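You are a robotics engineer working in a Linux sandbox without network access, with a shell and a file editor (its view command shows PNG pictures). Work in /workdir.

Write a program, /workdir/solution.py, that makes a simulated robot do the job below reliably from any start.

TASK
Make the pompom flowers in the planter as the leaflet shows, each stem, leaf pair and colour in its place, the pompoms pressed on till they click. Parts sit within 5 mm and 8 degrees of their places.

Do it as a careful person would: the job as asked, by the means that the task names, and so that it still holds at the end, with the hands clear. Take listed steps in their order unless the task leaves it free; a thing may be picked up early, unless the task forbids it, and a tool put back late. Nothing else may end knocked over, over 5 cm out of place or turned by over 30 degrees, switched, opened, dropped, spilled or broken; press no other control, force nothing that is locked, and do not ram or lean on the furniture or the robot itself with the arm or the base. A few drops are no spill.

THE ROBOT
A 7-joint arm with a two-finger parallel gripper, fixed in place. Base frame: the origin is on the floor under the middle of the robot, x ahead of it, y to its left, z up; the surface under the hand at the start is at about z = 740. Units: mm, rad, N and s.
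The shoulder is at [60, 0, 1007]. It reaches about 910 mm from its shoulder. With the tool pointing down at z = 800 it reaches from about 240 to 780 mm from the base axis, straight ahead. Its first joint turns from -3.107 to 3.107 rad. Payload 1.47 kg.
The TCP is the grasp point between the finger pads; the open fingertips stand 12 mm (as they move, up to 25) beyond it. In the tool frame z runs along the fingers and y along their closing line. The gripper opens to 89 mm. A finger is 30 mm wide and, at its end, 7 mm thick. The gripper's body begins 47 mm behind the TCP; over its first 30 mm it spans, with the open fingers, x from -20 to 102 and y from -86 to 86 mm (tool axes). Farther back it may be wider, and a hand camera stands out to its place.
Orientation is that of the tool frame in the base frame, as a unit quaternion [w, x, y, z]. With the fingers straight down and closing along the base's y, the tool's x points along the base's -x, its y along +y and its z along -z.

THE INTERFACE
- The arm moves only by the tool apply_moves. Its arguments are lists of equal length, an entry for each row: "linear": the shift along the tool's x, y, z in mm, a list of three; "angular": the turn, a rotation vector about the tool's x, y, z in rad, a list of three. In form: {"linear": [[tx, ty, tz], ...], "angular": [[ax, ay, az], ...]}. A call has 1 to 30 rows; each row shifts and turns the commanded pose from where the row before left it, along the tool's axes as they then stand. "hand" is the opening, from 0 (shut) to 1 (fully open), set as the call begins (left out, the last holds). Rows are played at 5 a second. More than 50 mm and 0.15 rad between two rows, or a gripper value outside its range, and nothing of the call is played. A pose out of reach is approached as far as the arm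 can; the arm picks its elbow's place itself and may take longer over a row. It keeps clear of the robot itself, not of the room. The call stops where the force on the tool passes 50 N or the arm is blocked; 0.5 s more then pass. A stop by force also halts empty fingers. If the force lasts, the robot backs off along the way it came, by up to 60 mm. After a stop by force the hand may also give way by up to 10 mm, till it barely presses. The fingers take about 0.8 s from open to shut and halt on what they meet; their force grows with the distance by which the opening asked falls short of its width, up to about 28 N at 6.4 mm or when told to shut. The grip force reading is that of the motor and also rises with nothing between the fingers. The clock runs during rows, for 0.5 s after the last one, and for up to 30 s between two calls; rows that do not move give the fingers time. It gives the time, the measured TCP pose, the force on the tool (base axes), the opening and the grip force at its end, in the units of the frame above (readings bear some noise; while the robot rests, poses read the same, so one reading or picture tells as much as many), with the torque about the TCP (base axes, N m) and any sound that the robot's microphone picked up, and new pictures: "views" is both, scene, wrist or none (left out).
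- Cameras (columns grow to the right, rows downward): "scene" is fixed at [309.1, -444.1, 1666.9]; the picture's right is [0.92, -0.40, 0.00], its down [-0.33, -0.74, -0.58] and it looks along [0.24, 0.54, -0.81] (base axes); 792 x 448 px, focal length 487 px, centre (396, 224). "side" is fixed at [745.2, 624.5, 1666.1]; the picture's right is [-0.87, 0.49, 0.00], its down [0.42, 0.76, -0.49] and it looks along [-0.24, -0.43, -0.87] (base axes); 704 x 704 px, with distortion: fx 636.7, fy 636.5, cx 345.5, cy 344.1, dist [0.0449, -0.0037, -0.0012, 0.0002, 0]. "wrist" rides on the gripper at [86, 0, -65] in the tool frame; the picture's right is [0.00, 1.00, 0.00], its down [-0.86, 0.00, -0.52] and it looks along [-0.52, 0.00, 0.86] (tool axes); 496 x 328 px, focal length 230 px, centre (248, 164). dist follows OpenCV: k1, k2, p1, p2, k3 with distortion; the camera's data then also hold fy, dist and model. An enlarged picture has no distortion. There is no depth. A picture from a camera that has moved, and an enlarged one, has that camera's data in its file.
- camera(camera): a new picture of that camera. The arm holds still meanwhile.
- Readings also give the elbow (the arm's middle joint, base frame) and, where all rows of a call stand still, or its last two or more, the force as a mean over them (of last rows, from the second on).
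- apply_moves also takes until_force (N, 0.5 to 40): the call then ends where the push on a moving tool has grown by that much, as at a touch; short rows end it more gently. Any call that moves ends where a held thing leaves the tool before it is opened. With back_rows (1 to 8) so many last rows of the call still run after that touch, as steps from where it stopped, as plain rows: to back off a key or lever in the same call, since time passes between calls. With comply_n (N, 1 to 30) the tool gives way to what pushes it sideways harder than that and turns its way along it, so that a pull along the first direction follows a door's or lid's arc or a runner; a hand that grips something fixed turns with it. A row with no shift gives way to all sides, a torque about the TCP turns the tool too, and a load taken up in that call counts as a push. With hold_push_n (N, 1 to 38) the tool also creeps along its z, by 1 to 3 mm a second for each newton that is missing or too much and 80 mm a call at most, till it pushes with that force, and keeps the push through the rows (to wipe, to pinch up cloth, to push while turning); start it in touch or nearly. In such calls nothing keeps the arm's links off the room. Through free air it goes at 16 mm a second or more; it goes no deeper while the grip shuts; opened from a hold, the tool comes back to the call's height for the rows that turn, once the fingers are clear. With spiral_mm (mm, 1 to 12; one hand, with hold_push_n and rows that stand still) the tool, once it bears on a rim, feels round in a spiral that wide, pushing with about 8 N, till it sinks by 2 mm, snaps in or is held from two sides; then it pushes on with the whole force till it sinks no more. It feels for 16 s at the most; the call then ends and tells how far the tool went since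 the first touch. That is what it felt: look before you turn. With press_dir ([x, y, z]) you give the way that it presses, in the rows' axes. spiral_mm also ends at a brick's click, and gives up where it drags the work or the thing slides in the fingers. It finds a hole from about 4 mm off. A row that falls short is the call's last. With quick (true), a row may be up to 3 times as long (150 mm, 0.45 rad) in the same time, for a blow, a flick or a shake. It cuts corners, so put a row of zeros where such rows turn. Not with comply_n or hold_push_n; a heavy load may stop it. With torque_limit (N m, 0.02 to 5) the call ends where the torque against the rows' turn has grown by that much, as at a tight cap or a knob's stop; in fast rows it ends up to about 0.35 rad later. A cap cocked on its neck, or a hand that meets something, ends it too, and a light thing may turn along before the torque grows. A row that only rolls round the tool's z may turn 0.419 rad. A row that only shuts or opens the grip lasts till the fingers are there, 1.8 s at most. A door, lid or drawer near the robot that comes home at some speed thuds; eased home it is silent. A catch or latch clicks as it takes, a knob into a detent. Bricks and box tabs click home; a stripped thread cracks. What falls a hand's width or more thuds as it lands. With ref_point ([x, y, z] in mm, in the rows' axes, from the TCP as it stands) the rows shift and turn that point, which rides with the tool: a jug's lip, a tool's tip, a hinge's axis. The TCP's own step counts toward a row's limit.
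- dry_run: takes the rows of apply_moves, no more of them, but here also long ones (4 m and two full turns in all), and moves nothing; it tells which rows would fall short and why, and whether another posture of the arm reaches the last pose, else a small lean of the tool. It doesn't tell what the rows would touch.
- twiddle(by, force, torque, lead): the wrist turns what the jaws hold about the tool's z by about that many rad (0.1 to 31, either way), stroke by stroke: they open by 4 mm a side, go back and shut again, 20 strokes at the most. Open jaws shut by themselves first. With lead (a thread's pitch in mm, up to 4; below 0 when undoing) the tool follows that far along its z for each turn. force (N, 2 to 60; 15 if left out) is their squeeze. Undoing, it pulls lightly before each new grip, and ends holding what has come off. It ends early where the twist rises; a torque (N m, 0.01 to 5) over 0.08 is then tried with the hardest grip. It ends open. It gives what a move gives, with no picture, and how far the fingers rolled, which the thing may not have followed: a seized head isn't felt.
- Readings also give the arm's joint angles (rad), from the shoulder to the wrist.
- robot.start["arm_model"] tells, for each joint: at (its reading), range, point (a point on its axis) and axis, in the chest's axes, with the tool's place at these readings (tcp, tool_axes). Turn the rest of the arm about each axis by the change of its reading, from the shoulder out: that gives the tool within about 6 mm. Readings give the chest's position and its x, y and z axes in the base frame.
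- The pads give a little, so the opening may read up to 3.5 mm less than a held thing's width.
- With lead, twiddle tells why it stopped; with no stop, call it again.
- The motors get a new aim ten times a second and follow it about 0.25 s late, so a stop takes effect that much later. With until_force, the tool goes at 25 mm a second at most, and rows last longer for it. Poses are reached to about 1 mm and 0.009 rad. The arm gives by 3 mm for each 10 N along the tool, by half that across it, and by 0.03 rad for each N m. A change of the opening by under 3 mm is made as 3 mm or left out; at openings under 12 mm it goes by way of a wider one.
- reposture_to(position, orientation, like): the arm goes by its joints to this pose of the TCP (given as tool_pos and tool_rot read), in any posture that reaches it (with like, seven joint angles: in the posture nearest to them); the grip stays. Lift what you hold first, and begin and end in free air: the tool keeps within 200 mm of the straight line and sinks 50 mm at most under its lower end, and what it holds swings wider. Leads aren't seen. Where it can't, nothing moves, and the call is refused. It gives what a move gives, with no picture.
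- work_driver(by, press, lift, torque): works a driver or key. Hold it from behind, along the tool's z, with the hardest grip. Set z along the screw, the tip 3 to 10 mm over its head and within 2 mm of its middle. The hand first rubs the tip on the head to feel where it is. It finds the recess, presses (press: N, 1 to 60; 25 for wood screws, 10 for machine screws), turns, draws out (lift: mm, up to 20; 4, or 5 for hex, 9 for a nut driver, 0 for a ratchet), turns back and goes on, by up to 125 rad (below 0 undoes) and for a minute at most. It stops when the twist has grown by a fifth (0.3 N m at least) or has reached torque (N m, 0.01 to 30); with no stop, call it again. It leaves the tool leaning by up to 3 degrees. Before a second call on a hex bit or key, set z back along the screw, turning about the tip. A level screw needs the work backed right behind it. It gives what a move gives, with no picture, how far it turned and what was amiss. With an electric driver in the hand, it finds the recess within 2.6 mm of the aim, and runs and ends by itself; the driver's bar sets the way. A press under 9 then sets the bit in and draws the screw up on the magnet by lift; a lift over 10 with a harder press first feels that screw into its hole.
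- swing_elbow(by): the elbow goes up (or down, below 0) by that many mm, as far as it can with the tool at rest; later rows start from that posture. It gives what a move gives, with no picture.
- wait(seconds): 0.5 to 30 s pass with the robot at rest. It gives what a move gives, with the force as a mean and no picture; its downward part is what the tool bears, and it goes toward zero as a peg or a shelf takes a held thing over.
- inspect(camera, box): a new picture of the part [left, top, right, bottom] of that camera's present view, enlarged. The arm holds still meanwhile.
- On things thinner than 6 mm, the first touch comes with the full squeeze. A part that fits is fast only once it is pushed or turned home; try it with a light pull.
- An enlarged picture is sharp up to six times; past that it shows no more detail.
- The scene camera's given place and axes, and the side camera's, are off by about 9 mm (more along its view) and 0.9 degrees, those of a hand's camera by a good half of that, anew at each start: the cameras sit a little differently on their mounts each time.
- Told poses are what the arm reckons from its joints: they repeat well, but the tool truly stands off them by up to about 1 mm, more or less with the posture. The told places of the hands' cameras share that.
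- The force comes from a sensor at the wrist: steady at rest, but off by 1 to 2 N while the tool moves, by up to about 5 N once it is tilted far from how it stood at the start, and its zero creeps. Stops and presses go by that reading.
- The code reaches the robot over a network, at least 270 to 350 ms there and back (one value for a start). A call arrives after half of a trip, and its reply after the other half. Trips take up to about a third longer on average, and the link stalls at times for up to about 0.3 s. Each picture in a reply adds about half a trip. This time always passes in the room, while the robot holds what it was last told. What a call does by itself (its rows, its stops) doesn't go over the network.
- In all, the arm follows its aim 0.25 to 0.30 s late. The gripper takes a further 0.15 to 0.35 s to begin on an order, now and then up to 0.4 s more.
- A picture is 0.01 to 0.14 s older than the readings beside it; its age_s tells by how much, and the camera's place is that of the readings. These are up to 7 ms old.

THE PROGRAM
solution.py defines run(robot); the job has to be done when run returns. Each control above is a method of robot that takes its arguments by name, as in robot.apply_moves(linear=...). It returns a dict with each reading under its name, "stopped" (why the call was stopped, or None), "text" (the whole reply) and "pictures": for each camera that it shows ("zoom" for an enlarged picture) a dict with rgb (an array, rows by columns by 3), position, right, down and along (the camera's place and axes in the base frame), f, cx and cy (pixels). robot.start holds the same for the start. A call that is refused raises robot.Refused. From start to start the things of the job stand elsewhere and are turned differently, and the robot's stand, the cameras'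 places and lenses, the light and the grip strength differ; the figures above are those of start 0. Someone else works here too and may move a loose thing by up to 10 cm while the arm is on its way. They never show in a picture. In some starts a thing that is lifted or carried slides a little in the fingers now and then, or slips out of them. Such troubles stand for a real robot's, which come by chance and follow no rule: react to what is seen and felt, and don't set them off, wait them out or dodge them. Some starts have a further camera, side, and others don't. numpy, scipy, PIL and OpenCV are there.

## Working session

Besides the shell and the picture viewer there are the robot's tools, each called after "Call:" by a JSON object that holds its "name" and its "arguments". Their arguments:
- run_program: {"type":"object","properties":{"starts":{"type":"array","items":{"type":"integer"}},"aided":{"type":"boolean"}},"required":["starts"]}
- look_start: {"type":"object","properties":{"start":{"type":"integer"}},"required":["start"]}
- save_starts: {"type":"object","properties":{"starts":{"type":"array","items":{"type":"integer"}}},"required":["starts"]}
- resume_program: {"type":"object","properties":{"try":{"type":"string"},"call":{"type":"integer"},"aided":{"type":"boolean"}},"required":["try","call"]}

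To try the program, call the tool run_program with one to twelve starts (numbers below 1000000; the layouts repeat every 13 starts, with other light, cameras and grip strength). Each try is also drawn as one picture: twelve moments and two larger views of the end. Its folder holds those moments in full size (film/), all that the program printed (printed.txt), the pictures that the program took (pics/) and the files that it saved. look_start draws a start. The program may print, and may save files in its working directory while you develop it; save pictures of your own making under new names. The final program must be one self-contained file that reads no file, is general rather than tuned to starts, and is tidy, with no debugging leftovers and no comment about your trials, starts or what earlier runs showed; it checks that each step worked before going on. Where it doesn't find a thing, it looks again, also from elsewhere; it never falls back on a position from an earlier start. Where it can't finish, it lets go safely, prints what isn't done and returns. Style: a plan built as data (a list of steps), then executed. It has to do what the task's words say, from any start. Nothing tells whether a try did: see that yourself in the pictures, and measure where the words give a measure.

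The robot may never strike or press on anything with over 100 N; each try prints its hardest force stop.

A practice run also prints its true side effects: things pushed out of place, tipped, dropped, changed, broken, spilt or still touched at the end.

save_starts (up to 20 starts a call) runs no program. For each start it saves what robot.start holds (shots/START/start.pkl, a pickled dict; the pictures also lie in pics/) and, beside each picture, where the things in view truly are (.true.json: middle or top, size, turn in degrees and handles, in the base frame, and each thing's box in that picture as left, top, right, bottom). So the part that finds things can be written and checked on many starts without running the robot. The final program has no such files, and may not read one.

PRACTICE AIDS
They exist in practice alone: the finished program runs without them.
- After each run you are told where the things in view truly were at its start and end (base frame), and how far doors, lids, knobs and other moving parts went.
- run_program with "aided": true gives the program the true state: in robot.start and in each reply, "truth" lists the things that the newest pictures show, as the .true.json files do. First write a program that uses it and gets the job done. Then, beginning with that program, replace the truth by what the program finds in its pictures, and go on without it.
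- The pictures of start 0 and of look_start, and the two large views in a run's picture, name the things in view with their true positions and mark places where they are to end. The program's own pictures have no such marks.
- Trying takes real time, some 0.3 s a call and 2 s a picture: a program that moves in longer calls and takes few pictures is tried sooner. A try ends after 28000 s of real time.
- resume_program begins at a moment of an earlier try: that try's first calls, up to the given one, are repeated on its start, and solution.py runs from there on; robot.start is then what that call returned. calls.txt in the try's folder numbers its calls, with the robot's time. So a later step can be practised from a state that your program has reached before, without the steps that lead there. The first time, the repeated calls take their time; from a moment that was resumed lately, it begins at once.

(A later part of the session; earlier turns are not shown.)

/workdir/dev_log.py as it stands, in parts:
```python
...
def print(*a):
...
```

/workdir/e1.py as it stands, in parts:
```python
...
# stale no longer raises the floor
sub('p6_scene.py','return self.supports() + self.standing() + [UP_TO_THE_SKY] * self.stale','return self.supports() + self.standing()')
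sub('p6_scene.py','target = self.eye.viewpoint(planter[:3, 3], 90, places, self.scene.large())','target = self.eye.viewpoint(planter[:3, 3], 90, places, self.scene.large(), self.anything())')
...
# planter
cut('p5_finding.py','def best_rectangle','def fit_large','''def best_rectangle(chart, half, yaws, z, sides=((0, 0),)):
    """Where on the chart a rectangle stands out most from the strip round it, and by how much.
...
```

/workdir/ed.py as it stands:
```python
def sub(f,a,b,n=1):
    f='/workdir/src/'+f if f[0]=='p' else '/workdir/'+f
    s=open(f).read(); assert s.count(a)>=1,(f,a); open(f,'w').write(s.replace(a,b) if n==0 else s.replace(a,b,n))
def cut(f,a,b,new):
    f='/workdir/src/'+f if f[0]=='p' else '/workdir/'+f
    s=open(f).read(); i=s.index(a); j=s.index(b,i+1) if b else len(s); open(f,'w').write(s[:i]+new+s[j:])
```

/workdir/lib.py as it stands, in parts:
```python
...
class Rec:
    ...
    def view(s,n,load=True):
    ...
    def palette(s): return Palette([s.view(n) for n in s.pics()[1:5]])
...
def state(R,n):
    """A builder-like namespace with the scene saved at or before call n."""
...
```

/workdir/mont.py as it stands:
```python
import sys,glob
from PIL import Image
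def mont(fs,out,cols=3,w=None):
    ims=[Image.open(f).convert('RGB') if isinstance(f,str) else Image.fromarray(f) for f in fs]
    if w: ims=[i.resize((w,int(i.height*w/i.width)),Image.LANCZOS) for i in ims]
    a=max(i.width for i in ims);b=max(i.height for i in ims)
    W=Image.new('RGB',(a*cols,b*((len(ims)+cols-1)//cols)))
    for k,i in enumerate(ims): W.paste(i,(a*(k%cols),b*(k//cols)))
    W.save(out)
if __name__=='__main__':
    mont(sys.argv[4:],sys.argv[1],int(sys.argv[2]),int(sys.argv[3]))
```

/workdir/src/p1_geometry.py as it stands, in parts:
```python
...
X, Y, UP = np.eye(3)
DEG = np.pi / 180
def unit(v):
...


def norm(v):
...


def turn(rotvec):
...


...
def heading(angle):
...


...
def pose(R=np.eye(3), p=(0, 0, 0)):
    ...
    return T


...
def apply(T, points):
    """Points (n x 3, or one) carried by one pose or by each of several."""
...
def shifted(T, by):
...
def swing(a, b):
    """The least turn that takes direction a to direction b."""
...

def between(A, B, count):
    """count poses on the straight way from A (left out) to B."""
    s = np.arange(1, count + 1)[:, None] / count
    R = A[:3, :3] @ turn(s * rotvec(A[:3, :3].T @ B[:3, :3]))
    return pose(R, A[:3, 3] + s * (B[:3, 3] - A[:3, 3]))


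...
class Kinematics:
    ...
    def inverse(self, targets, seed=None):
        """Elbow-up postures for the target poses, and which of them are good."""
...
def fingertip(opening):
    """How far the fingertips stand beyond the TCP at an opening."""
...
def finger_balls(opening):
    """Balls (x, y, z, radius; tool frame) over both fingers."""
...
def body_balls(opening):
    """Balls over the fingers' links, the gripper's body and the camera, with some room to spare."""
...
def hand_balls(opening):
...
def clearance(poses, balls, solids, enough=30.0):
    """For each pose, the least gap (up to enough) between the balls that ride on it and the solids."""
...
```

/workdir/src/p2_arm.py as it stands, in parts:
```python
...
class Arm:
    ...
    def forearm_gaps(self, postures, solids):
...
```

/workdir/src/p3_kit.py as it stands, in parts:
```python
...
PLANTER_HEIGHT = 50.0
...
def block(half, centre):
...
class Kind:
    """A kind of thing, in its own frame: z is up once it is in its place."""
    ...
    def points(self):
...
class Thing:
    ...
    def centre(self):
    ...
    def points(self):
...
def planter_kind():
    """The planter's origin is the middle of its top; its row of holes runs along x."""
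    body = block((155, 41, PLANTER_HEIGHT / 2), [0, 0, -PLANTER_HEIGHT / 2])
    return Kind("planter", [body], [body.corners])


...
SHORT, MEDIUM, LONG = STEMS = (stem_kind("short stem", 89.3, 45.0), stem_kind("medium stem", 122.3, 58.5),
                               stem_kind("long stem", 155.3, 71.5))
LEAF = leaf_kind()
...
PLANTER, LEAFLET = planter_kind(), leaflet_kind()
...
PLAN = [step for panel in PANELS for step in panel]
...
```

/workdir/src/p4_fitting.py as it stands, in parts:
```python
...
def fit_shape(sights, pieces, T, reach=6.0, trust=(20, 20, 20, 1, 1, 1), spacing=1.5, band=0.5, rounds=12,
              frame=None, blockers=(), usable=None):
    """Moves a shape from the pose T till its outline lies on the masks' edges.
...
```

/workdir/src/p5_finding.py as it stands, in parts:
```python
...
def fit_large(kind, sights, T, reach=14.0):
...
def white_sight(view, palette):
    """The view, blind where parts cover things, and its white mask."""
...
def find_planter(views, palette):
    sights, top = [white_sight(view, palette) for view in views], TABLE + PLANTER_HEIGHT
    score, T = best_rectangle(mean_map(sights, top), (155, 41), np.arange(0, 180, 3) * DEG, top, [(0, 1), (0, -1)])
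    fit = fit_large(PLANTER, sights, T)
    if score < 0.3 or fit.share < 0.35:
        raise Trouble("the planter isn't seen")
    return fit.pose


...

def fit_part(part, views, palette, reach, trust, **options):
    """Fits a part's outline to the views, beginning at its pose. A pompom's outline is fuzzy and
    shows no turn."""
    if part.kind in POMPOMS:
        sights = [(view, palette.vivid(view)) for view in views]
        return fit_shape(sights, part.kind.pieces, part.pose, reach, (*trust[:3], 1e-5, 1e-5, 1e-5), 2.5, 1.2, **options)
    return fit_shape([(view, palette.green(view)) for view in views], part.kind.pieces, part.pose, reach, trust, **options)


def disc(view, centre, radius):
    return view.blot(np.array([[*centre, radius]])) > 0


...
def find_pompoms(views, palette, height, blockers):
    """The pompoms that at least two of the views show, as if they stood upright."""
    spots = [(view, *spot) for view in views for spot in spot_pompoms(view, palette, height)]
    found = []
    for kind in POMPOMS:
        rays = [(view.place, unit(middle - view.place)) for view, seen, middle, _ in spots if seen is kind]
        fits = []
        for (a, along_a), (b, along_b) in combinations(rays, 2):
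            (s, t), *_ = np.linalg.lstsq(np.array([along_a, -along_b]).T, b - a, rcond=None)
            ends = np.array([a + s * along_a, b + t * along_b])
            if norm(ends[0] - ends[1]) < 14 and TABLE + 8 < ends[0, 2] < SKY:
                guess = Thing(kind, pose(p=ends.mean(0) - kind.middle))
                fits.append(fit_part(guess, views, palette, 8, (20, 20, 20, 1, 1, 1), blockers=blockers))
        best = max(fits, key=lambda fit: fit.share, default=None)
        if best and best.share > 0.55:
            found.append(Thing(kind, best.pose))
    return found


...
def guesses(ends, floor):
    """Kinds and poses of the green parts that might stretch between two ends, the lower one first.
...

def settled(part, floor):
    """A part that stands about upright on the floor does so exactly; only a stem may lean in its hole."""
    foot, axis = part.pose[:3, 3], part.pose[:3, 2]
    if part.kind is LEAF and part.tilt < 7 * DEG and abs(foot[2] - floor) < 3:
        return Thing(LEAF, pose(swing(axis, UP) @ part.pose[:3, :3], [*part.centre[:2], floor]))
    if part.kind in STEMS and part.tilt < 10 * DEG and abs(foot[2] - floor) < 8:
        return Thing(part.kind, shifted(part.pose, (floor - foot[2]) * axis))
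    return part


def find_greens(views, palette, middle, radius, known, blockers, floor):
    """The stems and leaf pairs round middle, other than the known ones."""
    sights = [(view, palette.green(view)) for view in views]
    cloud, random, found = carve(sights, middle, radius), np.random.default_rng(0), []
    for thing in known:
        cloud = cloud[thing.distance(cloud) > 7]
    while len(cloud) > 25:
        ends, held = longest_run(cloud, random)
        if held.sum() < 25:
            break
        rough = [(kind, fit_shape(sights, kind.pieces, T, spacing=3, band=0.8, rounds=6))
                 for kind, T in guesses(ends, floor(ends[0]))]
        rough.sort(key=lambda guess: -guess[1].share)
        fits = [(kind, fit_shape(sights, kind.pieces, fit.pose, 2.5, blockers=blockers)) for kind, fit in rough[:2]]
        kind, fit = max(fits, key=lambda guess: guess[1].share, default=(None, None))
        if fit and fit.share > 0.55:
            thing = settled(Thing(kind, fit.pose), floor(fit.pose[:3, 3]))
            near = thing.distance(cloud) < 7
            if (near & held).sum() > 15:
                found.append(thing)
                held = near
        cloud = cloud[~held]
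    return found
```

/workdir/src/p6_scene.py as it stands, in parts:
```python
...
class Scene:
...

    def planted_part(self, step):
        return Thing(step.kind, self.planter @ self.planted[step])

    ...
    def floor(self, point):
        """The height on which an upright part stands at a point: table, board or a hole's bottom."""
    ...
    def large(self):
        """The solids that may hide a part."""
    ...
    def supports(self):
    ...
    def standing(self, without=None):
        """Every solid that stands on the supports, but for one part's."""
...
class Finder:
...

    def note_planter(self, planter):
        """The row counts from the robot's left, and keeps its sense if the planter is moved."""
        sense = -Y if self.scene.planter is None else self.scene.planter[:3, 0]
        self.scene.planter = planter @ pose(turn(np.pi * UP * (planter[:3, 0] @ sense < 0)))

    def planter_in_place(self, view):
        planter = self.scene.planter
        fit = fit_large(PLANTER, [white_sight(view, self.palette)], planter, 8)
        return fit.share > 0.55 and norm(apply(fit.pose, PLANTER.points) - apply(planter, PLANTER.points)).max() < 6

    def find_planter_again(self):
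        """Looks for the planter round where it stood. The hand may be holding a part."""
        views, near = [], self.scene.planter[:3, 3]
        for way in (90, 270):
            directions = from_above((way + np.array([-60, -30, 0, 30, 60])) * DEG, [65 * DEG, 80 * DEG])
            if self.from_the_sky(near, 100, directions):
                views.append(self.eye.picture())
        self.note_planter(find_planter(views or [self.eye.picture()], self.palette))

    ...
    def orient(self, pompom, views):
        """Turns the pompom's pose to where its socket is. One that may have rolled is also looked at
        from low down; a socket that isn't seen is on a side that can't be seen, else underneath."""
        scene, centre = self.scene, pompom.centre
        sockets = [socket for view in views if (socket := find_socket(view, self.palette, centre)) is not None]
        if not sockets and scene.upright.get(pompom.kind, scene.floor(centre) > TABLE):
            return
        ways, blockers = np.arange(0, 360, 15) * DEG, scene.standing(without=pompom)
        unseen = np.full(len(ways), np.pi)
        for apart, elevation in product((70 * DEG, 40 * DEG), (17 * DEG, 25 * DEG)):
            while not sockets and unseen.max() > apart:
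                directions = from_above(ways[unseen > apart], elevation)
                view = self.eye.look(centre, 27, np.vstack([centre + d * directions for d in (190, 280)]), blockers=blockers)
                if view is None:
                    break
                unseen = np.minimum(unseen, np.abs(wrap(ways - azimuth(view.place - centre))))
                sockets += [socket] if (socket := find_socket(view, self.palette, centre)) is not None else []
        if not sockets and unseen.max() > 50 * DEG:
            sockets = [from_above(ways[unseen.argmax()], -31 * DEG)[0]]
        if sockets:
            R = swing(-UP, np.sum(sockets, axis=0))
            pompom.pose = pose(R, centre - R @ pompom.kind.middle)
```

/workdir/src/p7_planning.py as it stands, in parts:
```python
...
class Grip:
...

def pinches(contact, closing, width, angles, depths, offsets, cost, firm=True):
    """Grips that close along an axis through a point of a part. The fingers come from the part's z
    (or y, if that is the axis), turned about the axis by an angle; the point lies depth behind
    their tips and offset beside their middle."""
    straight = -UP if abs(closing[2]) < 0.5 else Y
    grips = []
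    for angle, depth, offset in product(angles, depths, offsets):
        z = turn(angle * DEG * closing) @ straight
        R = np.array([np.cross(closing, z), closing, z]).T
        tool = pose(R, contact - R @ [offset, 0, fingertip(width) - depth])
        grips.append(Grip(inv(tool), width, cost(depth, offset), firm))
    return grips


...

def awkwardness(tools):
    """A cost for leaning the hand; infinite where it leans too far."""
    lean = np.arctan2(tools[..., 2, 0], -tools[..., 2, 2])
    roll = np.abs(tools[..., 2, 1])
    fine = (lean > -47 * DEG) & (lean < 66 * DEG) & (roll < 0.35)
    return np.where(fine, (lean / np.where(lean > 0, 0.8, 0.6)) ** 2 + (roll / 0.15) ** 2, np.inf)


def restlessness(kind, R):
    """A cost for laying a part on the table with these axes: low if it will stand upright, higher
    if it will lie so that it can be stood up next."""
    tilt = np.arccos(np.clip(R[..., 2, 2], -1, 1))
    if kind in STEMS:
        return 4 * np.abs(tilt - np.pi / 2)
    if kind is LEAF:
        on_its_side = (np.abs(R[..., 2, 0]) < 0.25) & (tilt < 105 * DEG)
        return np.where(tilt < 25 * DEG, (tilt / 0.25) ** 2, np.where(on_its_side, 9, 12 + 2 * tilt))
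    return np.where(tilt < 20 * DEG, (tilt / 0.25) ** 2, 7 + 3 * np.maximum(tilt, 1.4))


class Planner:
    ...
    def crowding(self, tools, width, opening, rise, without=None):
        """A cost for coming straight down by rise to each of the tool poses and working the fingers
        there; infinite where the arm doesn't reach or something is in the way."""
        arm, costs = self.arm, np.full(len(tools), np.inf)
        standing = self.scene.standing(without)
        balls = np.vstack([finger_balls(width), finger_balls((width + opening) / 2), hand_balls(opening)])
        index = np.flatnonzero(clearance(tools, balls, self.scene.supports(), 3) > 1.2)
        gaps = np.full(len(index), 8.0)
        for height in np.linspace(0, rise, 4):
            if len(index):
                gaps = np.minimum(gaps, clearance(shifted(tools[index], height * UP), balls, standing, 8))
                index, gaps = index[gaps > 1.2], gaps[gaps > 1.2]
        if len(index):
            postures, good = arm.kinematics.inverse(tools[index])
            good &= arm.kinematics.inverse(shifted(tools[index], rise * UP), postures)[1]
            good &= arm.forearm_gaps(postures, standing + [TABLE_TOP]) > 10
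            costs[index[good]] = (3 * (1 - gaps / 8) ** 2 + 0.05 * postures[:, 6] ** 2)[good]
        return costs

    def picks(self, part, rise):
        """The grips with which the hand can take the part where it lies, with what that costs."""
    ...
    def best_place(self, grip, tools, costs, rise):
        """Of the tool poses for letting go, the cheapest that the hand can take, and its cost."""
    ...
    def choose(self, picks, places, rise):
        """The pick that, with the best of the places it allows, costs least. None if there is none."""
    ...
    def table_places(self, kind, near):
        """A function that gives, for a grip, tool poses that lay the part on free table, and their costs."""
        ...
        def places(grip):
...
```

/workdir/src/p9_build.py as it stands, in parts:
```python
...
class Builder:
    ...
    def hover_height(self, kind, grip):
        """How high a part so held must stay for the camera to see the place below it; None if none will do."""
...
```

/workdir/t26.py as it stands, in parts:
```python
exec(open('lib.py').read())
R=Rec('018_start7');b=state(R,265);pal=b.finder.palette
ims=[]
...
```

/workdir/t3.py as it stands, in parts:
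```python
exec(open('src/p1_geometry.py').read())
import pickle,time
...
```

```bash
cd /workdir && cat > e2.py <<'E'
from ed import *
sub('p3_kit.py','''    """The planter's origin is the middle of its top; its row of holes runs along x."""
    body = block((155, 41, PLANTER_HEIGHT / 2), [0, 0, -PLANTER_HEIGHT / 2])
    return Kind("planter", [body], [body.corners])''','''    """The planter's origin is the middle of its top; its row of holes runs along x. It tapers downward."""
    top, bottom = block((155, 41, 0), [0, 0, 0]), block((148.5, 34.5, 0), [0, 0, -PLANTER_HEIGHT])
    body = block((155, 41, PLANTER_HEIGHT / 2), [0, 0, -PLANTER_HEIGHT / 2])
    return Kind("planter", [body], [np.vstack([top.corners, bottom.corners])])''')
cut('p6_scene.py','    def note_planter','    def find_planter_again','''    def note_planter(self, planter):
        """The row counts from the robot's left, and keeps its sense if the planter is moved."""
        sense = -Y if self.scene.planter is None else self.scene.planter[:3, 0]
        planter = planter @ pose(turn(np.pi * UP * (planter[:3, 0] @ sense < 0)))
        if self.scene.planter is None or self.scene.planter_moved(planter):
            self.scene.planter = planter

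    def planter_in_place(self, view):
        fit = fit_large(PLANTER, [white_sight(view, self.palette)], self.scene.planter, 8)
        return fit.share > 0.55 and not self.scene.planter_moved(fit.pose)

''')
sub('p6_scene.py','''    def planted_part(self, step):''','''    def planter_moved(self, seen_at):
        return norm(apply(seen_at, PLANTER.points) - apply(self.planter, PLANTER.points)).max() > 4

    def planted_part(self, step):''')
# lying stems
cut('p5_finding.py','\ndef fit_part','def disc(','''def fit_part(part, views, palette, reach, trust=(20, 20, 20, 1, 1, 1), **options):
    """Fits a part's outline to the views, beginning at its pose. A pompom's outline is fuzzy and
    shows no turn; that of a lying stem is blurred by its shine."""
    if part.kind in POMPOMS:
        masks, trust = map(palette.vivid, views), (*trust[:3], 1e-5, 1e-5, 1e-5)
        options.update(spacing=2.5, band=1.2)
    else:
        masks = map(palette.green, views)
        options.update(band=1.2 if part.kind in STEMS and part.tilt > 30 * DEG else 0.5)
    return fit_shape(list(zip(views, masks)), part.kind.pieces, part.pose, reach, trust, **options)


''')
sub('p5_finding.py','fit_part(guess, views, palette, 8, (20, 20, 20, 1, 1, 1), blockers','fit_part(guess, views, palette, 8, blockers')
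cut('p5_finding.py','        rough = [(kind, fit_shape','            near = thing','''        rough = [(kind, fit_shape(sights, kind.pieces, T, spacing=3, band=0.8, rounds=6))
                 for kind, T in guesses(ends, floor(ends[0]))]
        fits = []
        for kind, first in sorted(rough, key=lambda guess: -guess[1].share)[:2]:
            fit = fit_part(Thing(kind, first.pose), views, palette, 2.5, blockers=blockers)
            if fit.share > 0.55:
                fits.append((first.share + fit.share, Thing(kind, fit.pose)))
        if fits:
            thing = settled(max(fits, key=lambda fit: fit[0])[1], floor)
''')
cut('p5_finding.py','def settled','def find_greens','''def settled(part, floor):
    """A part that is about at the floor's height rests on it. If about upright, a leaf pair stands
    exactly so; a stem may lean in its hole."""
    foot, axis, lowest = part.pose[:3, 3], part.pose[:3, 2], part.points[part.points[:, 2].argmin()]
    if part.kind is LEAF and part.tilt < 7 * DEG and abs(foot[2] - floor(foot)) < 3:
        return Thing(LEAF, pose(swing(axis, UP) @ part.pose[:3, :3], [*part.centre[:2], floor(foot)]))
    if part.kind in STEMS and part.tilt < 10 * DEG and abs(foot[2] - floor(foot)) < 8:
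        return Thing(part.kind, shifted(part.pose, (floor(foot) - foot[2]) * axis))
    gap = lowest[2] - floor(lowest)
    return Thing(part.kind, shifted(part.pose, -gap * UP * (-4 < gap < 2)))


''')
# grips
cut('p7_planning.py','def pinches','def awkwardness','''def pinches(contact, closing, width, angles, spots, firm=True):
    """Grips that close along an axis through a point of a part. The fingers come from the part's z
    (or y, if that is the axis), turned about the axis by an angle. spots: where on the pads the
    point may lie (how far behind their tips and beside their middle), with a cost for each."""
    straight = -UP if abs(closing[2]) < 0.5 else Y
    grips = []
    for angle, (depth, aside, cost) in product(angles, spots):
        z = turn(angle * DEG * closing) @ straight
        R = np.array([np.cross(closing, z), closing, z]).T
        for offset in {aside, -aside}:
            tool = pose(R, contact - R @ [offset, 0, fingertip(width) - depth])
            grips.append(Grip(inv(tool), width, cost, firm))
    return grips


@cache
def grips_of(kind):
    """What lies flat on the table is taken with the pads' corners, so that the hand can lean."""
    all_round, grips = range(-180, 180, 15), []
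    if kind in STEMS:
        for closing, down in product(heading(np.arange(0, 360, 20) * DEG), (24, 37, 50)):
            if kind.length - down > kind.shoulder + 19:
                contact, high = (kind.length - down) * UP, (50 - down) / 50
                grips += pinches(contact, closing, 8.0, (-60, -45, -30, -20, -10, 0, 10, 20, 30, 45, 60),
                                 [(17, 0, high), (9, 0, high + 0.8)])
                grips += pinches(contact, closing, 8.0, (-60, -45, -30, 30, 45, 60), [(6, 10, 1.5), (3, 12, 2)])
                grips += pinches(contact, closing, 8.0, (-90, 90), [(3, 0, 1)], firm=False)
    elif kind is LEAF:
        for side in (1, -1):
            grips += pinches(7 * UP, side * Y, 16.8, all_round,
                             [(depth, aside, (5 - depth) / 4 + 0.5 * (aside == 0))
                              for depth, aside in product((5, 3, 1), (0, 7))])
            grips += pinches(19.6 * UP, side * X, 67.3, all_round,
                             [(12, 0, 1), (7, 0, 1.4), (7, 7, 1.6), (5, 10, 2), (3, 12, 3), (1.5, 0, 3), (1.5, 10, 3.5)],
                             firm=False)
            grips += pinches(7 * UP, side * UP, 14.0, (-15, 0, 15, 165, 180, 195), [(6, 0, 1), (3, 0, 1.8)], firm=False)
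    else:
        for closing in heading(np.arange(0, 360, 15) * DEG):
            grips += pinches(kind.middle, closing, 40.5, all_round, [(d, 0, (17 - d) / 12) for d in (17, 13, 9, 6)])
    return grips


''')
sub('p7_planning.py','self.scene.supports(), 3) > 1.2)','self.scene.supports(), 3) > 0)')
sub('p7_planning.py','np.where(tilt < 25 * DEG, (tilt / 0.25) ** 2, np.where(on_its_side','np.where(tilt < 32 * DEG, (tilt / 0.25) ** 2, np.where(on_its_side')
E
python e2.py; cat > t29.py <<'E'
exec(open('lib.py').read())
import time
def d(g): return None if g is None else 'w%.0f o%.0f c%.1f at %s ax %s'%(g.width,g.opening,g.cost,g.hold[:3,3],g.hold[:3,2])
R=Rec('018_start7');b=state(R,265);pal=b.finder.palette
for ns in ([212,214,216],[239,241,243],[303,305,308]):
    V=[R.view(n) for n in ns]
    f=find_greens(V,pal,np.array([379.3,-361,810.]),145,[],b.scene.large(),b.scene.floor);print([(t.kind.name,t.centre,t.pose[:3,2]) for t in f])
step=PLAN[0]
def plan(part,step):
    t=time.time();picks=b.planner.picks(part,RISE)
    fit=[replace(g,cost=g.cost+h/60) for g in picks if g.firm and (part.kind not in POMPOMS or part.tilt<.01) and (h:=b.hover_height(part.kind,g))]
    g=b.planner.choose(fit,b.places(step),step.stroke+40);s='picks %d fit %d %s'%(len(picks),len(fit),d(g))
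    if g is None:
        pl=b.planner.table_places(part.kind,b.scene.planter[:3,3]);g=b.planner.choose(picks,pl,RISE)
        if g:
            c,tool=b.planner.best_place(g,*pl(g),RISE);T=Thing(part.kind,tool@g.hold);s+=' -> rearr %s c%.1f tilt %.0f at %s low %.1f'%(d(g),c,T.tilt/DEG,T.centre,T.points[:,2].min())
    print(s,'%.1fs'%(time.time()-t))
b.scene.loose=[p for p in b.scene.loose if p.kind is not SHORT]
for spot in ([334,-384],[420,150],[760,0]):
  for yaw in (0,60,120,200):
    T=pose(turn(yaw*DEG*UP)@turn(np.pi/2*Y));p=Thing(SHORT,T);p=Thing(SHORT,shifted(T,np.r_[spot,744.9]-p.centre));print('stem',spot,yaw,end=' ');plan(p,PLAN[0])
  for tilt in (89,139):
   for yaw in (0,90,200):
    T=pose(turn(yaw*DEG*UP)@turn(tilt*DEG*X));p=Thing(LEAF,T);p=Thing(LEAF,shifted(T,np.r_[spot-p.centre[:2],740-p.points[:,2].min()]));print('leaf',tilt,spot,yaw,end=' ');plan(p,PLAN[5])
E
python t29.py; python t27.py 018_start10 018_start5
```

```text
[('short stem', array([ 334.14, -384.15,  744.9 ]), array([-0.87, -0.5 , -0.02]))]
[('short stem', array([ 335.21, -384.34,  744.91]), array([-0.86, -0.51, -0.03]))]
[('short stem', array([ 334.41, -385.37,  744.89]), array([-0.86, -0.5 , -0.02]))]
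stem [334, -384] 0 picks 0 fit 0 None 0.1s
stem [334, -384] 60 picks 0 fit 0 None 0.0s
stem [334, -384] 120 picks 0 fit 0 None 0.0s
stem [334, -384] 200 picks 0 fit 0 None 0.0s
leaf 89 [334, -384] 0 picks 61 fit 0 None -> rearr w67 o84 c2.7 at [-6.97 -0.   23.97] ax [ 0.87 -0.   -0.5 ] c3.3 tilt 15 at [325.   365.   753.81] low 741.9 0.2s
leaf 89 [334, -384] 90 picks 70 fit 0 None -> rearr w67 o84 c4.0 at [-0.2   0.   31.14] ax [-0.5   0.   -0.87] c0.7 tilt 8 at [325.   365.   751.27] low 740.0 0.2s
leaf 89 [334, -384] 200 picks 39 fit 0 None -> rearr w67 o84 c2.4 at [ 6.97  0.   23.97] ax [-0.87  0.   -0.5 ] c3.7 tilt 22 at [325.   365.   752.33] low 740.0 0.2s
leaf 139 [334, -384] 0 picks 0 fit 0 None 0.0s
leaf 139 [334, -384] 90 picks 0 fit 0 None 0.0s
leaf 139 [334, -384] 200 picks 0 fit 0 None 0.0s
stem [420, 150] 0 picks 0 fit 0 None 0.0s
stem [420, 150] 60 picks 0 fit 0 None 0.0s
stem [420, 150] 120 picks 0 fit 0 None 0.0s
stem [420, 150] 200 picks 0 fit 0 None 0.0s
leaf 89 [420, 150] 0 picks 56 fit 0 None -> rearr w67 o84 c2.7 at [ 6.97  0.   23.97] ax [-0.87  0.   -0.5 ] c3.7 tilt 22 at [325.   365.   752.33] low 740.0 0.2s
leaf 89 [420, 150] 90 picks 37 fit 0 None -> rearr w67 o84 c3.9 at [-18.93  -0.    22.74] ax [ 0.97 -0.   -0.26] c3.2 tilt 15 at [325.  365.  751.9] low 740.0 0.2s
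leaf 89 [420, 150] 200 picks 53 fit 0 None -> rearr w67 o84 c4.0 at [-0.2   0.   31.14] ax [-0.5   0.   -0.87] c0.7 tilt 8 at [325.   365.   751.27] low 740.0 0.3s
leaf 139 [420, 150] 0 picks 0 fit 0 None 0.0s
leaf 139 [420, 150] 90 picks 0 fit 0 None 0.0s
leaf 139 [420, 150] 200 picks 0 fit 0 None 0.0s
stem [760, 0] 0 picks 0 fit 0 None 0.0s
stem [760, 0] 60 picks 0 fit 0 None 0.0s
stem [760, 0] 120 picks 0 fit 0 None 0.0s
stem [760, 0] 200 picks 0 fit 0 None 0.0s
leaf 89 [760, 0] 0 picks 1 fit 0 None -> rearr w14 o31 c2.7 at [-0.   -7.   21.96] ax [ 0.  1. -0.] c9.0 tilt 90 at [325.   365.   750.93] low 740.0 0.1s
leaf 89 [760, 0] 90 picks 8 fit 0 None -> rearr w14 o31 c1.2 at [-0.   -7.   18.96] ax [ 0.  1. -0.] c9.0 tilt 90 at [325.  365.  748.5] low 740.0 0.2s
leaf 89 [760, 0] 200 picks 4 fit 0 None -> rearr w14 o31 c1.8 at [-0.   -7.   18.96] ax [ 0.  1. -0.] c9.0 tilt 90 at [325.  365.  748.5] low 740.0 0.2s
leaf 139 [760, 0] 0 picks 0 fit 0 None 0.0s
leaf 139 [760, 0] 90 picks 0 fit 0 None 0.0s
leaf 139 [760, 0] 200 picks 0 fit 0 None 0.0s
018_start10 7*4 s0.63 f0.99 e1 | 56*5 s0.62 f0.99 e1 | 117*4 s0.81 f1.00 e1 | 161 in 1.00 2 | 191 in 1.00 2 | 212*2 s0.87 f1.00 e1 | 234 in 1.00 2 | 264 in 1.00 2 | 272*3 s0.96 f1.00 e1 | 337 in 0.98 3 | 367 in 1.00 2 | 397 in 1.00 2 | 428 in 0.91 3 | 466 in 1.00 1 | 496*2 s0.88 f1.00 e1 | 521 in 0.99 3 | 565*4 s0.47 f0.99 e1 | 582*2 s0.32 f0.99 e1 | 681*4 s0.42 f0.96 e1 | 747*5 s0.45 f0.97 e1 | 810*4 s0.46 f0.98 e1 | 829*2 s0.85 f0.99 e1 | 904*4 s0.43 f0.95 e1 | 977*5 s0.46 f0.96 e1
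018_start5 7*4 s0.58 f0.99 e1 | 76 in 1.00 1 | 112 in 1.00 2 | 142 in 1.00 1 | 179 in 1.00 1 | 210 in 1.00 1 | 231*2 s0.85 f1.00 e1 | 279 in 0.99 3 | 407*5 s0.47 f0.98 e1 | 428*2 s0.81 f0.97 e0 | 476 in 1.00 3 | 603*4 s0.42 f0.99 e1 | 622*2 s0.43 f0.94 e2 | 808*4 s0.39 f0.95 e0 | 825*2 s0.52 f0.96 e1 | 869*5 s0.46 f0.97 e1 | 890*2 s0.78 f1.00 e1 | 922*4 s0.41 f1.00 e0 | 941*2 s0.41 f0.93 e2 | 992*4 s0.38 f0.95 e1 | 1011*2 s0.65 f1.00 e0 | 1049*5 s0.50 f0.97 e1 | 1114 in 1.00 1 | 1241*4 s0.41 f0.99 e0
```

```bash
cd /workdir && cat > e3.py <<'E'
from ed import *
sub('p5_finding.py','if score < 0.3 or fit.share < 0.35:','if score < 0.2 or fit.share < 0.6:')
sub('p1_geometry.py','def between(A','''def axes_along(z):
    """Axes for a round part that points along z, with x level."""
    x = unit(np.cross(z, UP)) if abs(z[2]) < 0.99999 else X
    return np.array([x, np.cross(z, x), z]).T


def between(A''')
sub('p5_finding.py','''    gap = lowest[2] - floor(lowest)
    return Thing(part.kind, shifted(part.pose, -gap * UP * (-4 < gap < 2)))''','''    gap = lowest[2] - floor(lowest)
    axes = axes_along(axis) if part.kind in STEMS else part.pose[:3, :3]
    return Thing(part.kind, pose(axes, foot - gap * UP * (-4 < gap < 2)))''')
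sub('p6_scene.py','R = swing(-UP, np.sum(sockets, axis=0))','R = axes_along(-unit(np.sum(sockets, axis=0)))')
sub('p7_planning.py','straight = -UP if abs(closing[2]) < 0.5 else Y','straight = unit(closing[2] * closing - UP) if abs(closing[2]) < 0.9 else Y')
cut('p7_planning.py','            grips += pinches(19.6','    else:','''            grips += pinches(19.6 * UP, side * X, 67.3, all_round,
                             [(12, 0, 1), (7, 0, 1.4), (7, 7, 1.6), (5, 10, 2), (3, 12, 3)], firm=False)
            for slant, width in ((45, 19.8), (90, 14.0), (135, 19.8)):
                grips += pinches(7 * UP, turn(slant * DEG * X) @ Y * side, width, all_round,
                                 [(6, 0, 1), (3, 0, 1.8)], firm=False)
''')
sub('p7_planning.py','12 + 2 * tilt))','4 + 6 * np.maximum(tilt, 1.5)))')
sub('t29.py','p=Thing(SHORT,T);p=Thing(SHORT,shifted(T,np.r_[spot,744.9]-p.centre))','p=Thing(SHORT,T);p=settled(Thing(SHORT,shifted(T,np.r_[spot,744.9]-p.centre)),b.scene.floor)')
E
python e3.py; python t29.py
```

```text
[('short stem', array([ 334.14, -384.15,  744.9 ]), array([-0.87, -0.5 , -0.02]))]
[('short stem', array([ 335.21, -384.34,  744.91]), array([-0.86, -0.51, -0.03]))]
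[('short stem', array([ 334.41, -385.37,  744.89]), array([-0.86, -0.5 , -0.02]))]
stem [334, -384] 0 picks 2 fit 0 None -> rearr w8 o25 c1.0 at [-65.3    0.    21.77] ax [ 1.  0. -0.] c0.0 tilt 90 at [325.  365.  744.9] low 740.0 0.2s
stem [334, -384] 60 picks 2 fit 0 None -> rearr w8 o25 c1.1 at [65.3  -0.   21.77] ax [-1. -0. -0.] c0.0 tilt 90 at [325.  365.  744.9] low 740.0 0.2s
stem [334, -384] 120 picks 1 fit 0 None -> rearr w8 o25 c1.0 at [65.3  -0.   21.77] ax [-1. -0. -0.] c0.0 tilt 90 at [325.  365.  744.9] low 740.0 0.2s
stem [334, -384] 200 picks 2 fit 0 None -> rearr w8 o25 c1.1 at [65.3  -0.   21.77] ax [-1. -0. -0.] c0.0 tilt 90 at [325.  365.  744.9] low 740.0 0.2s
leaf 89 [334, -384] 0 picks 40 fit 0 None -> rearr w67 o84 c2.7 at [-6.97 -0.   23.97] ax [ 0.87 -0.   -0.5 ] c3.3 tilt 15 at [325.   365.   753.81] low 741.9 0.3s
leaf 89 [334, -384] 90 picks 46 fit 0 None -> rearr w67 o84 c4.0 at [-0.2   0.   31.14] ax [-0.5   0.   -0.87] c0.7 tilt 8 at [325.   365.   751.27] low 740.0 0.3s
leaf 89 [334, -384] 200 picks 25 fit 0 None -> rearr w67 o84 c2.4 at [ 6.97  0.   23.97] ax [-0.87  0.   -0.5 ] c3.7 tilt 22 at [325.   365.   752.33] low 740.0 0.3s
leaf 139 [334, -384] 0 picks 8 fit 0 None -> rearr w20 o37 c2.2 at [-1.28 -4.95 17.21] ax [0.18 0.71 0.68] c16.6 tilt 101 at [325.   365.   774.03] low 740.0 0.2s
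leaf 139 [334, -384] 90 picks 8 fit 0 None -> rearr w20 o37 c2.2 at [-1.28  4.95 17.21] ax [ 0.18 -0.71  0.68] c16.6 tilt 101 at [325.   365.   774.03] low 740.0 0.2s
leaf 139 [334, -384] 200 picks 8 fit 0 None -> rearr w20 o37 c2.2 at [-1.28  4.95 17.21] ax [ 0.18 -0.71  0.68] c16.6 tilt 101 at [325.   365.   774.03] low 740.0 0.2s
stem [420, 150] 0 picks 2 fit 0 None -> rearr w8 o25 c1.0 at [-65.3    0.    21.77] ax [ 1.  0. -0.] c0.0 tilt 90 at [325.  365.  744.9] low 740.0 0.2s
stem [420, 150] 60 picks 2 fit 0 None -> rearr w8 o25 c1.0 at [-65.3    0.    21.77] ax [ 1.  0. -0.] c0.0 tilt 90 at [325.  365.  744.9] low 740.0 0.2s
stem [420, 150] 120 picks 2 fit 0 None -> rearr w8 o25 c1.1 at [65.3  -0.   21.77] ax [-1. -0. -0.] c0.0 tilt 90 at [325.  365.  744.9] low 740.0 0.1s
stem [420, 150] 200 picks 1 fit 0 None -> rearr w8 o25 c1.0 at [65.3  -0.   21.77] ax [-1. -0. -0.] c0.0 tilt 90 at [325.  365.  744.9] low 740.0 0.1s
leaf 89 [420, 150] 0 picks 37 fit 0 None -> rearr w67 o84 c2.7 at [ 6.97  0.   23.97] ax [-0.87  0.   -0.5 ] c3.7 tilt 22 at [325.   365.   752.33] low 740.0 0.3s
leaf 89 [420, 150] 90 picks 24 fit 0 None -> rearr w67 o84 c3.3 at [-8.93 -0.   19.24] ax [ 0.97 -0.   -0.26] c5.7 tilt 15 at [325.   365.   756.87] low 745.0 0.3s
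leaf 89 [420, 150] 200 picks 34 fit 0 None -> rearr w67 o84 c4.0 at [-0.2   0.   31.14] ax [-0.5   0.   -0.87] c0.7 tilt 8 at [325.   365.   751.27] low 740.0 0.3s
leaf 139 [420, 150] 0 picks 5 fit 0 None -> rearr w20 o37 c2.2 at [-1.28 -4.95 17.21] ax [0.18 0.71 0.68] c16.6 tilt 101 at [325.   365.   774.03] low 740.0 0.2s
leaf 139 [420, 150] 90 picks 8 fit 0 None -> rearr w20 o37 c2.2 at [-1.28 -4.95 17.21] ax [0.18 0.71 0.68] c16.6 tilt 101 at [325.   365.   774.03] low 740.0 0.2s
leaf 139 [420, 150] 200 picks 4 fit 0 None -> rearr w20 o37 c2.2 at [-1.28  4.95 17.21] ax [ 0.18 -0.71  0.68] c16.6 tilt 101 at [325.   365.   774.03] low 740.0 0.2s
stem [760, 0] 0 picks 0 fit 0 None 0.0s
stem [760, 0] 60 picks 0 fit 0 None 0.0s
stem [760, 0] 120 picks 2 fit 0 None -> rearr w8 o25 c1.1 at [65.3  -0.   21.77] ax [-1. -0. -0.] c0.0 tilt 90 at [325.  365.  744.9] low 740.0 0.2s
stem [760, 0] 200 picks 1 fit 0 None -> rearr w8 o25 c1.4 at [-65.3    0.    21.77] ax [ 1.  0. -0.] c0.0 tilt 90 at [325.  365.  744.9] low 740.0 0.2s
leaf 89 [760, 0] 0 picks 1 fit 0 None -> rearr w14 o31 c2.7 at [ 0.   -7.   21.96] ax [-0.  1.  0.] c9.0 tilt 90 at [325.   365.   750.93] low 740.0 0.2s
leaf 89 [760, 0] 90 picks 8 fit 0 None -> rearr w14 o31 c1.2 at [ 0.   -7.   18.96] ax [-0.  1.  0.] c9.0 tilt 90 at [325.  365.  748.5] low 740.0 0.2s
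leaf 89 [760, 0] 200 picks 4 fit 0 None -> rearr w14 o31 c1.8 at [ 0.   -7.   18.96] ax [-0.  1.  0.] c9.0 tilt 90 at [325.  365.  748.5] low 740.0 0.2s
leaf 139 [760, 0] 0 picks 1 fit 0 None -> rearr w20 o37 c2.5 at [ 1.28 -4.95 17.21] ax [-0.18  0.71  0.68] c17.3 tilt 115 at [325.  365.  770.2] low 740.0 0.2s
leaf 139 [760, 0] 90 picks 6 fit 0 None -> rearr w20 o29 c5.0 at [-1.28 -4.95 17.21] ax [0.18 0.71 0.68] c16.6 tilt 101 at [325.   365.   774.03] low 740.0 0.2s
leaf 139 [760, 0] 200 picks 2 fit 0 None -> rearr w20 o37 c2.8 at [-1.28 -4.95 17.21] ax [0.18 0.71 0.68] c16.6 tilt 101 at [325.   365.   774.03] low 740.0 0.2s
```

```bash
cd /workdir && cat > t30.py <<'E'
exec(open('lib.py').read())
R=Rec('018_start7');b=state(R,265)
b.scene.loose=[p for p in b.scene.loose if p.kind is not SHORT]
T=pose(turn(60*DEG*UP)@turn(np.pi/2*Y));p=Thing(SHORT,T);p=settled(Thing(SHORT,shifted(T,np.r_[334,-384,744.9]-p.centre)),b.scene.floor)
G=grips_of(SHORT);tools=p.pose@inv(np.array([g.hold for g in G]));aw=awkwardness(tools)
for i in np.flatnonzero(np.isfinite(aw)&(np.abs(tools[:,2,1])<.01)):
    t=tools[i];print('%.1f'%G[i].cost,'lean %.0f'%(np.arctan2(t[2,0],-t[2,2])/DEG),[round(float(clearance(t,B,[TABLE_TOP])[0]),1) for B in (finger_balls(8),finger_balls(16),finger_balls(25),body_balls(25))],clearance(inv(G[i].hold),body_balls(8),SHORT.solids),b.arm.kinematics.inverse(t)[1])
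E
python t30.py | sort | head -70
```

```text
0.5 lean -30 [-17.2, -17.4, -17.3, 5.5] [7.07] [ True]
0.5 lean -45 [-17.7, -17.8, -17.7, -25.6] [2.76] [ True]
0.5 lean 30 [-17.2, -17.4, -17.3, 12.3] [7.07] [ True]
0.5 lean 45 [-17.7, -17.8, -17.7, 6.5] [2.76] [ True]
0.5 lean 60 [-16.7, -16.8, -16.7, -0.7] [-0.46] [ True]
1.0 lean 0 [1.9, 1.7, 1.8, 30.0] [26.76] [ True]
1.0 lean 0 [1.9, 1.7, 1.8, 30.0] [26.76] [ True]
1.3 lean -30 [-10.3, -10.5, -10.4, 12.4] [13.28] [ True]
1.3 lean -45 [-12.0, -12.2, -12.1, -20.0] [8.61] [ True]
1.3 lean 30 [-10.3, -10.5, -10.4, 19.2] [13.28] [ True]
1.3 lean 45 [-12.0, -12.2, -12.1, 12.2] [8.61] [ True]
1.3 lean 60 [-12.7, -12.8, -12.7, 3.3] [5.01] [ True]
1.5 lean -30 [-12.7, -12.9, -12.8, 10.0] [14.09] [ True]
1.5 lean -30 [-2.7, -2.9, -2.8, 20.0] [20.15] [ True]
1.5 lean -45 [-17.0, -17.1, -17.0, -24.9] [10.39] [ True]
1.5 lean -45 [-2.8, -3.0, -2.9, -10.8] [15.31] [ True]
1.5 lean 30 [-12.7, -12.9, -12.8, 16.8] [14.09] [ True]
1.5 lean 30 [-2.7, -2.9, -2.8, 26.8] [20.15] [ True]
1.5 lean 45 [-17.0, -17.1, -17.0, 7.3] [10.39] [ True]
1.5 lean 45 [-2.8, -3.0, -2.9, 21.4] [15.31] [ True]
1.5 lean 60 [-19.8, -19.9, -19.9, -3.9] [8.54] [ True]
1.5 lean 60 [-2.5, -2.6, -2.6, 13.4] [10.58] [ True]
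2.0 lean -30 [-11.1, -11.3, -11.2, 11.6] [16.9] [ True]
2.0 lean -30 [0.9, 0.7, 0.8, 23.6] [23.56] [ True]
2.0 lean -45 [-16.3, -16.4, -16.3, -24.2] [13.34] [ True]
2.0 lean -45 [0.7, 0.6, 0.6, -7.2] [18.64] [ True]
2.0 lean 30 [-11.1, -11.3, -11.2, 18.4] [16.9] [ True]
2.0 lean 30 [0.9, 0.7, 0.8, 30.0] [23.56] [ True]
2.0 lean 45 [-16.3, -16.4, -16.3, 8.0] [13.34] [ True]
2.0 lean 45 [0.7, 0.6, 0.6, 24.9] [18.64] [ True]
2.0 lean 60 [-20.0, -20.2, -20.1, -4.1] [10.73] [ True]
2.0 lean 60 [0.7, 0.6, 0.7, 16.7] [13.81] [ True]
```

```bash
cd /workdir && cat >> t30.py <<'E'
P=b.planner.picks(p,RISE);print(len(P),[g.cost for g in P])
idx=[i for i in np.flatnonzero(np.isfinite(aw)&(np.abs(tools[:,2,1])<.01)) if G[i].cost==2]
print(b.planner.crowding(tools[idx],8,25,50,p))
E
python t30.py | tail -2; grep -n "supports(), 3" src/p7*
```

```text
2 [np.float64(1.1916560529896825), np.float64(1.0700975790255596)]
[inf inf inf inf inf inf inf inf inf inf]
89:        index = np.flatnonzero(clearance(tools, balls, self.scene.supports(), 3) > 0)
```

```bash
cd /workdir && cat >> t30.py <<'E'
t=tools[idx];balls = np.vstack([finger_balls(8), finger_balls(16.5), hand_balls(25)])
print(clearance(t,balls,b.scene.supports(),3),clearance(t,balls,b.scene.standing(p),8),[clearance(t,balls,[s],8).min() for s in b.scene.standing(p)])
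q,g=b.arm.kinematics.inverse(t);print(g,b.arm.forearm_gaps(q,b.scene.standing(p)+[TABLE_TOP]))
E
python t30.py | tail -3
```

```text
[inf inf inf inf inf inf inf inf inf inf]
[ -7 -24   0 -11 -11   0 -16   0 -20   0] [8 8 8 8 8 8 8 8 8 8] [np.int64(8), np.int64(8), np.int64(8), np.int64(8), np.int64(8), np.int64(8), np.int64(8), np.int64(8), np.int64(8), np.int64(8), np.int64(8), np.int64(8), np.int64(8), np.int64(8), np.int64(8), np.int64(8), np.int64(8), np.int64(8), np.int64(8), np.int64(8), np.int64(8), np.int64(8), np.int64(8), np.int64(8), np.int64(8), np.int64(8), np.int64(8), np.int64(8), np.int64(8), np.int64(8), np.int64(8), np.int64(8), np.int64(8), np.int64(8), np.int64(8), np.int64(8), np.int64(8), np.int64(8), np.int64(8), np.int64(8), np.int64(8), np.int64(8), np.int64(8), np.int64(8), np.int64(8), np.int64(8), np.int64(8), np.int64(8), np.int64(8), np.int64(8), np.int64(8), np.int64(8), np.int64(8), np.int64(8), np.int64(8), np.int64(8), np.int64(8)]
[ True  True  True  True  True  True  True  True  True  True] [ 95.89  84.07 125.62 112.48 112.4  125.54  84.01  95.81  50.23  70.28]
```

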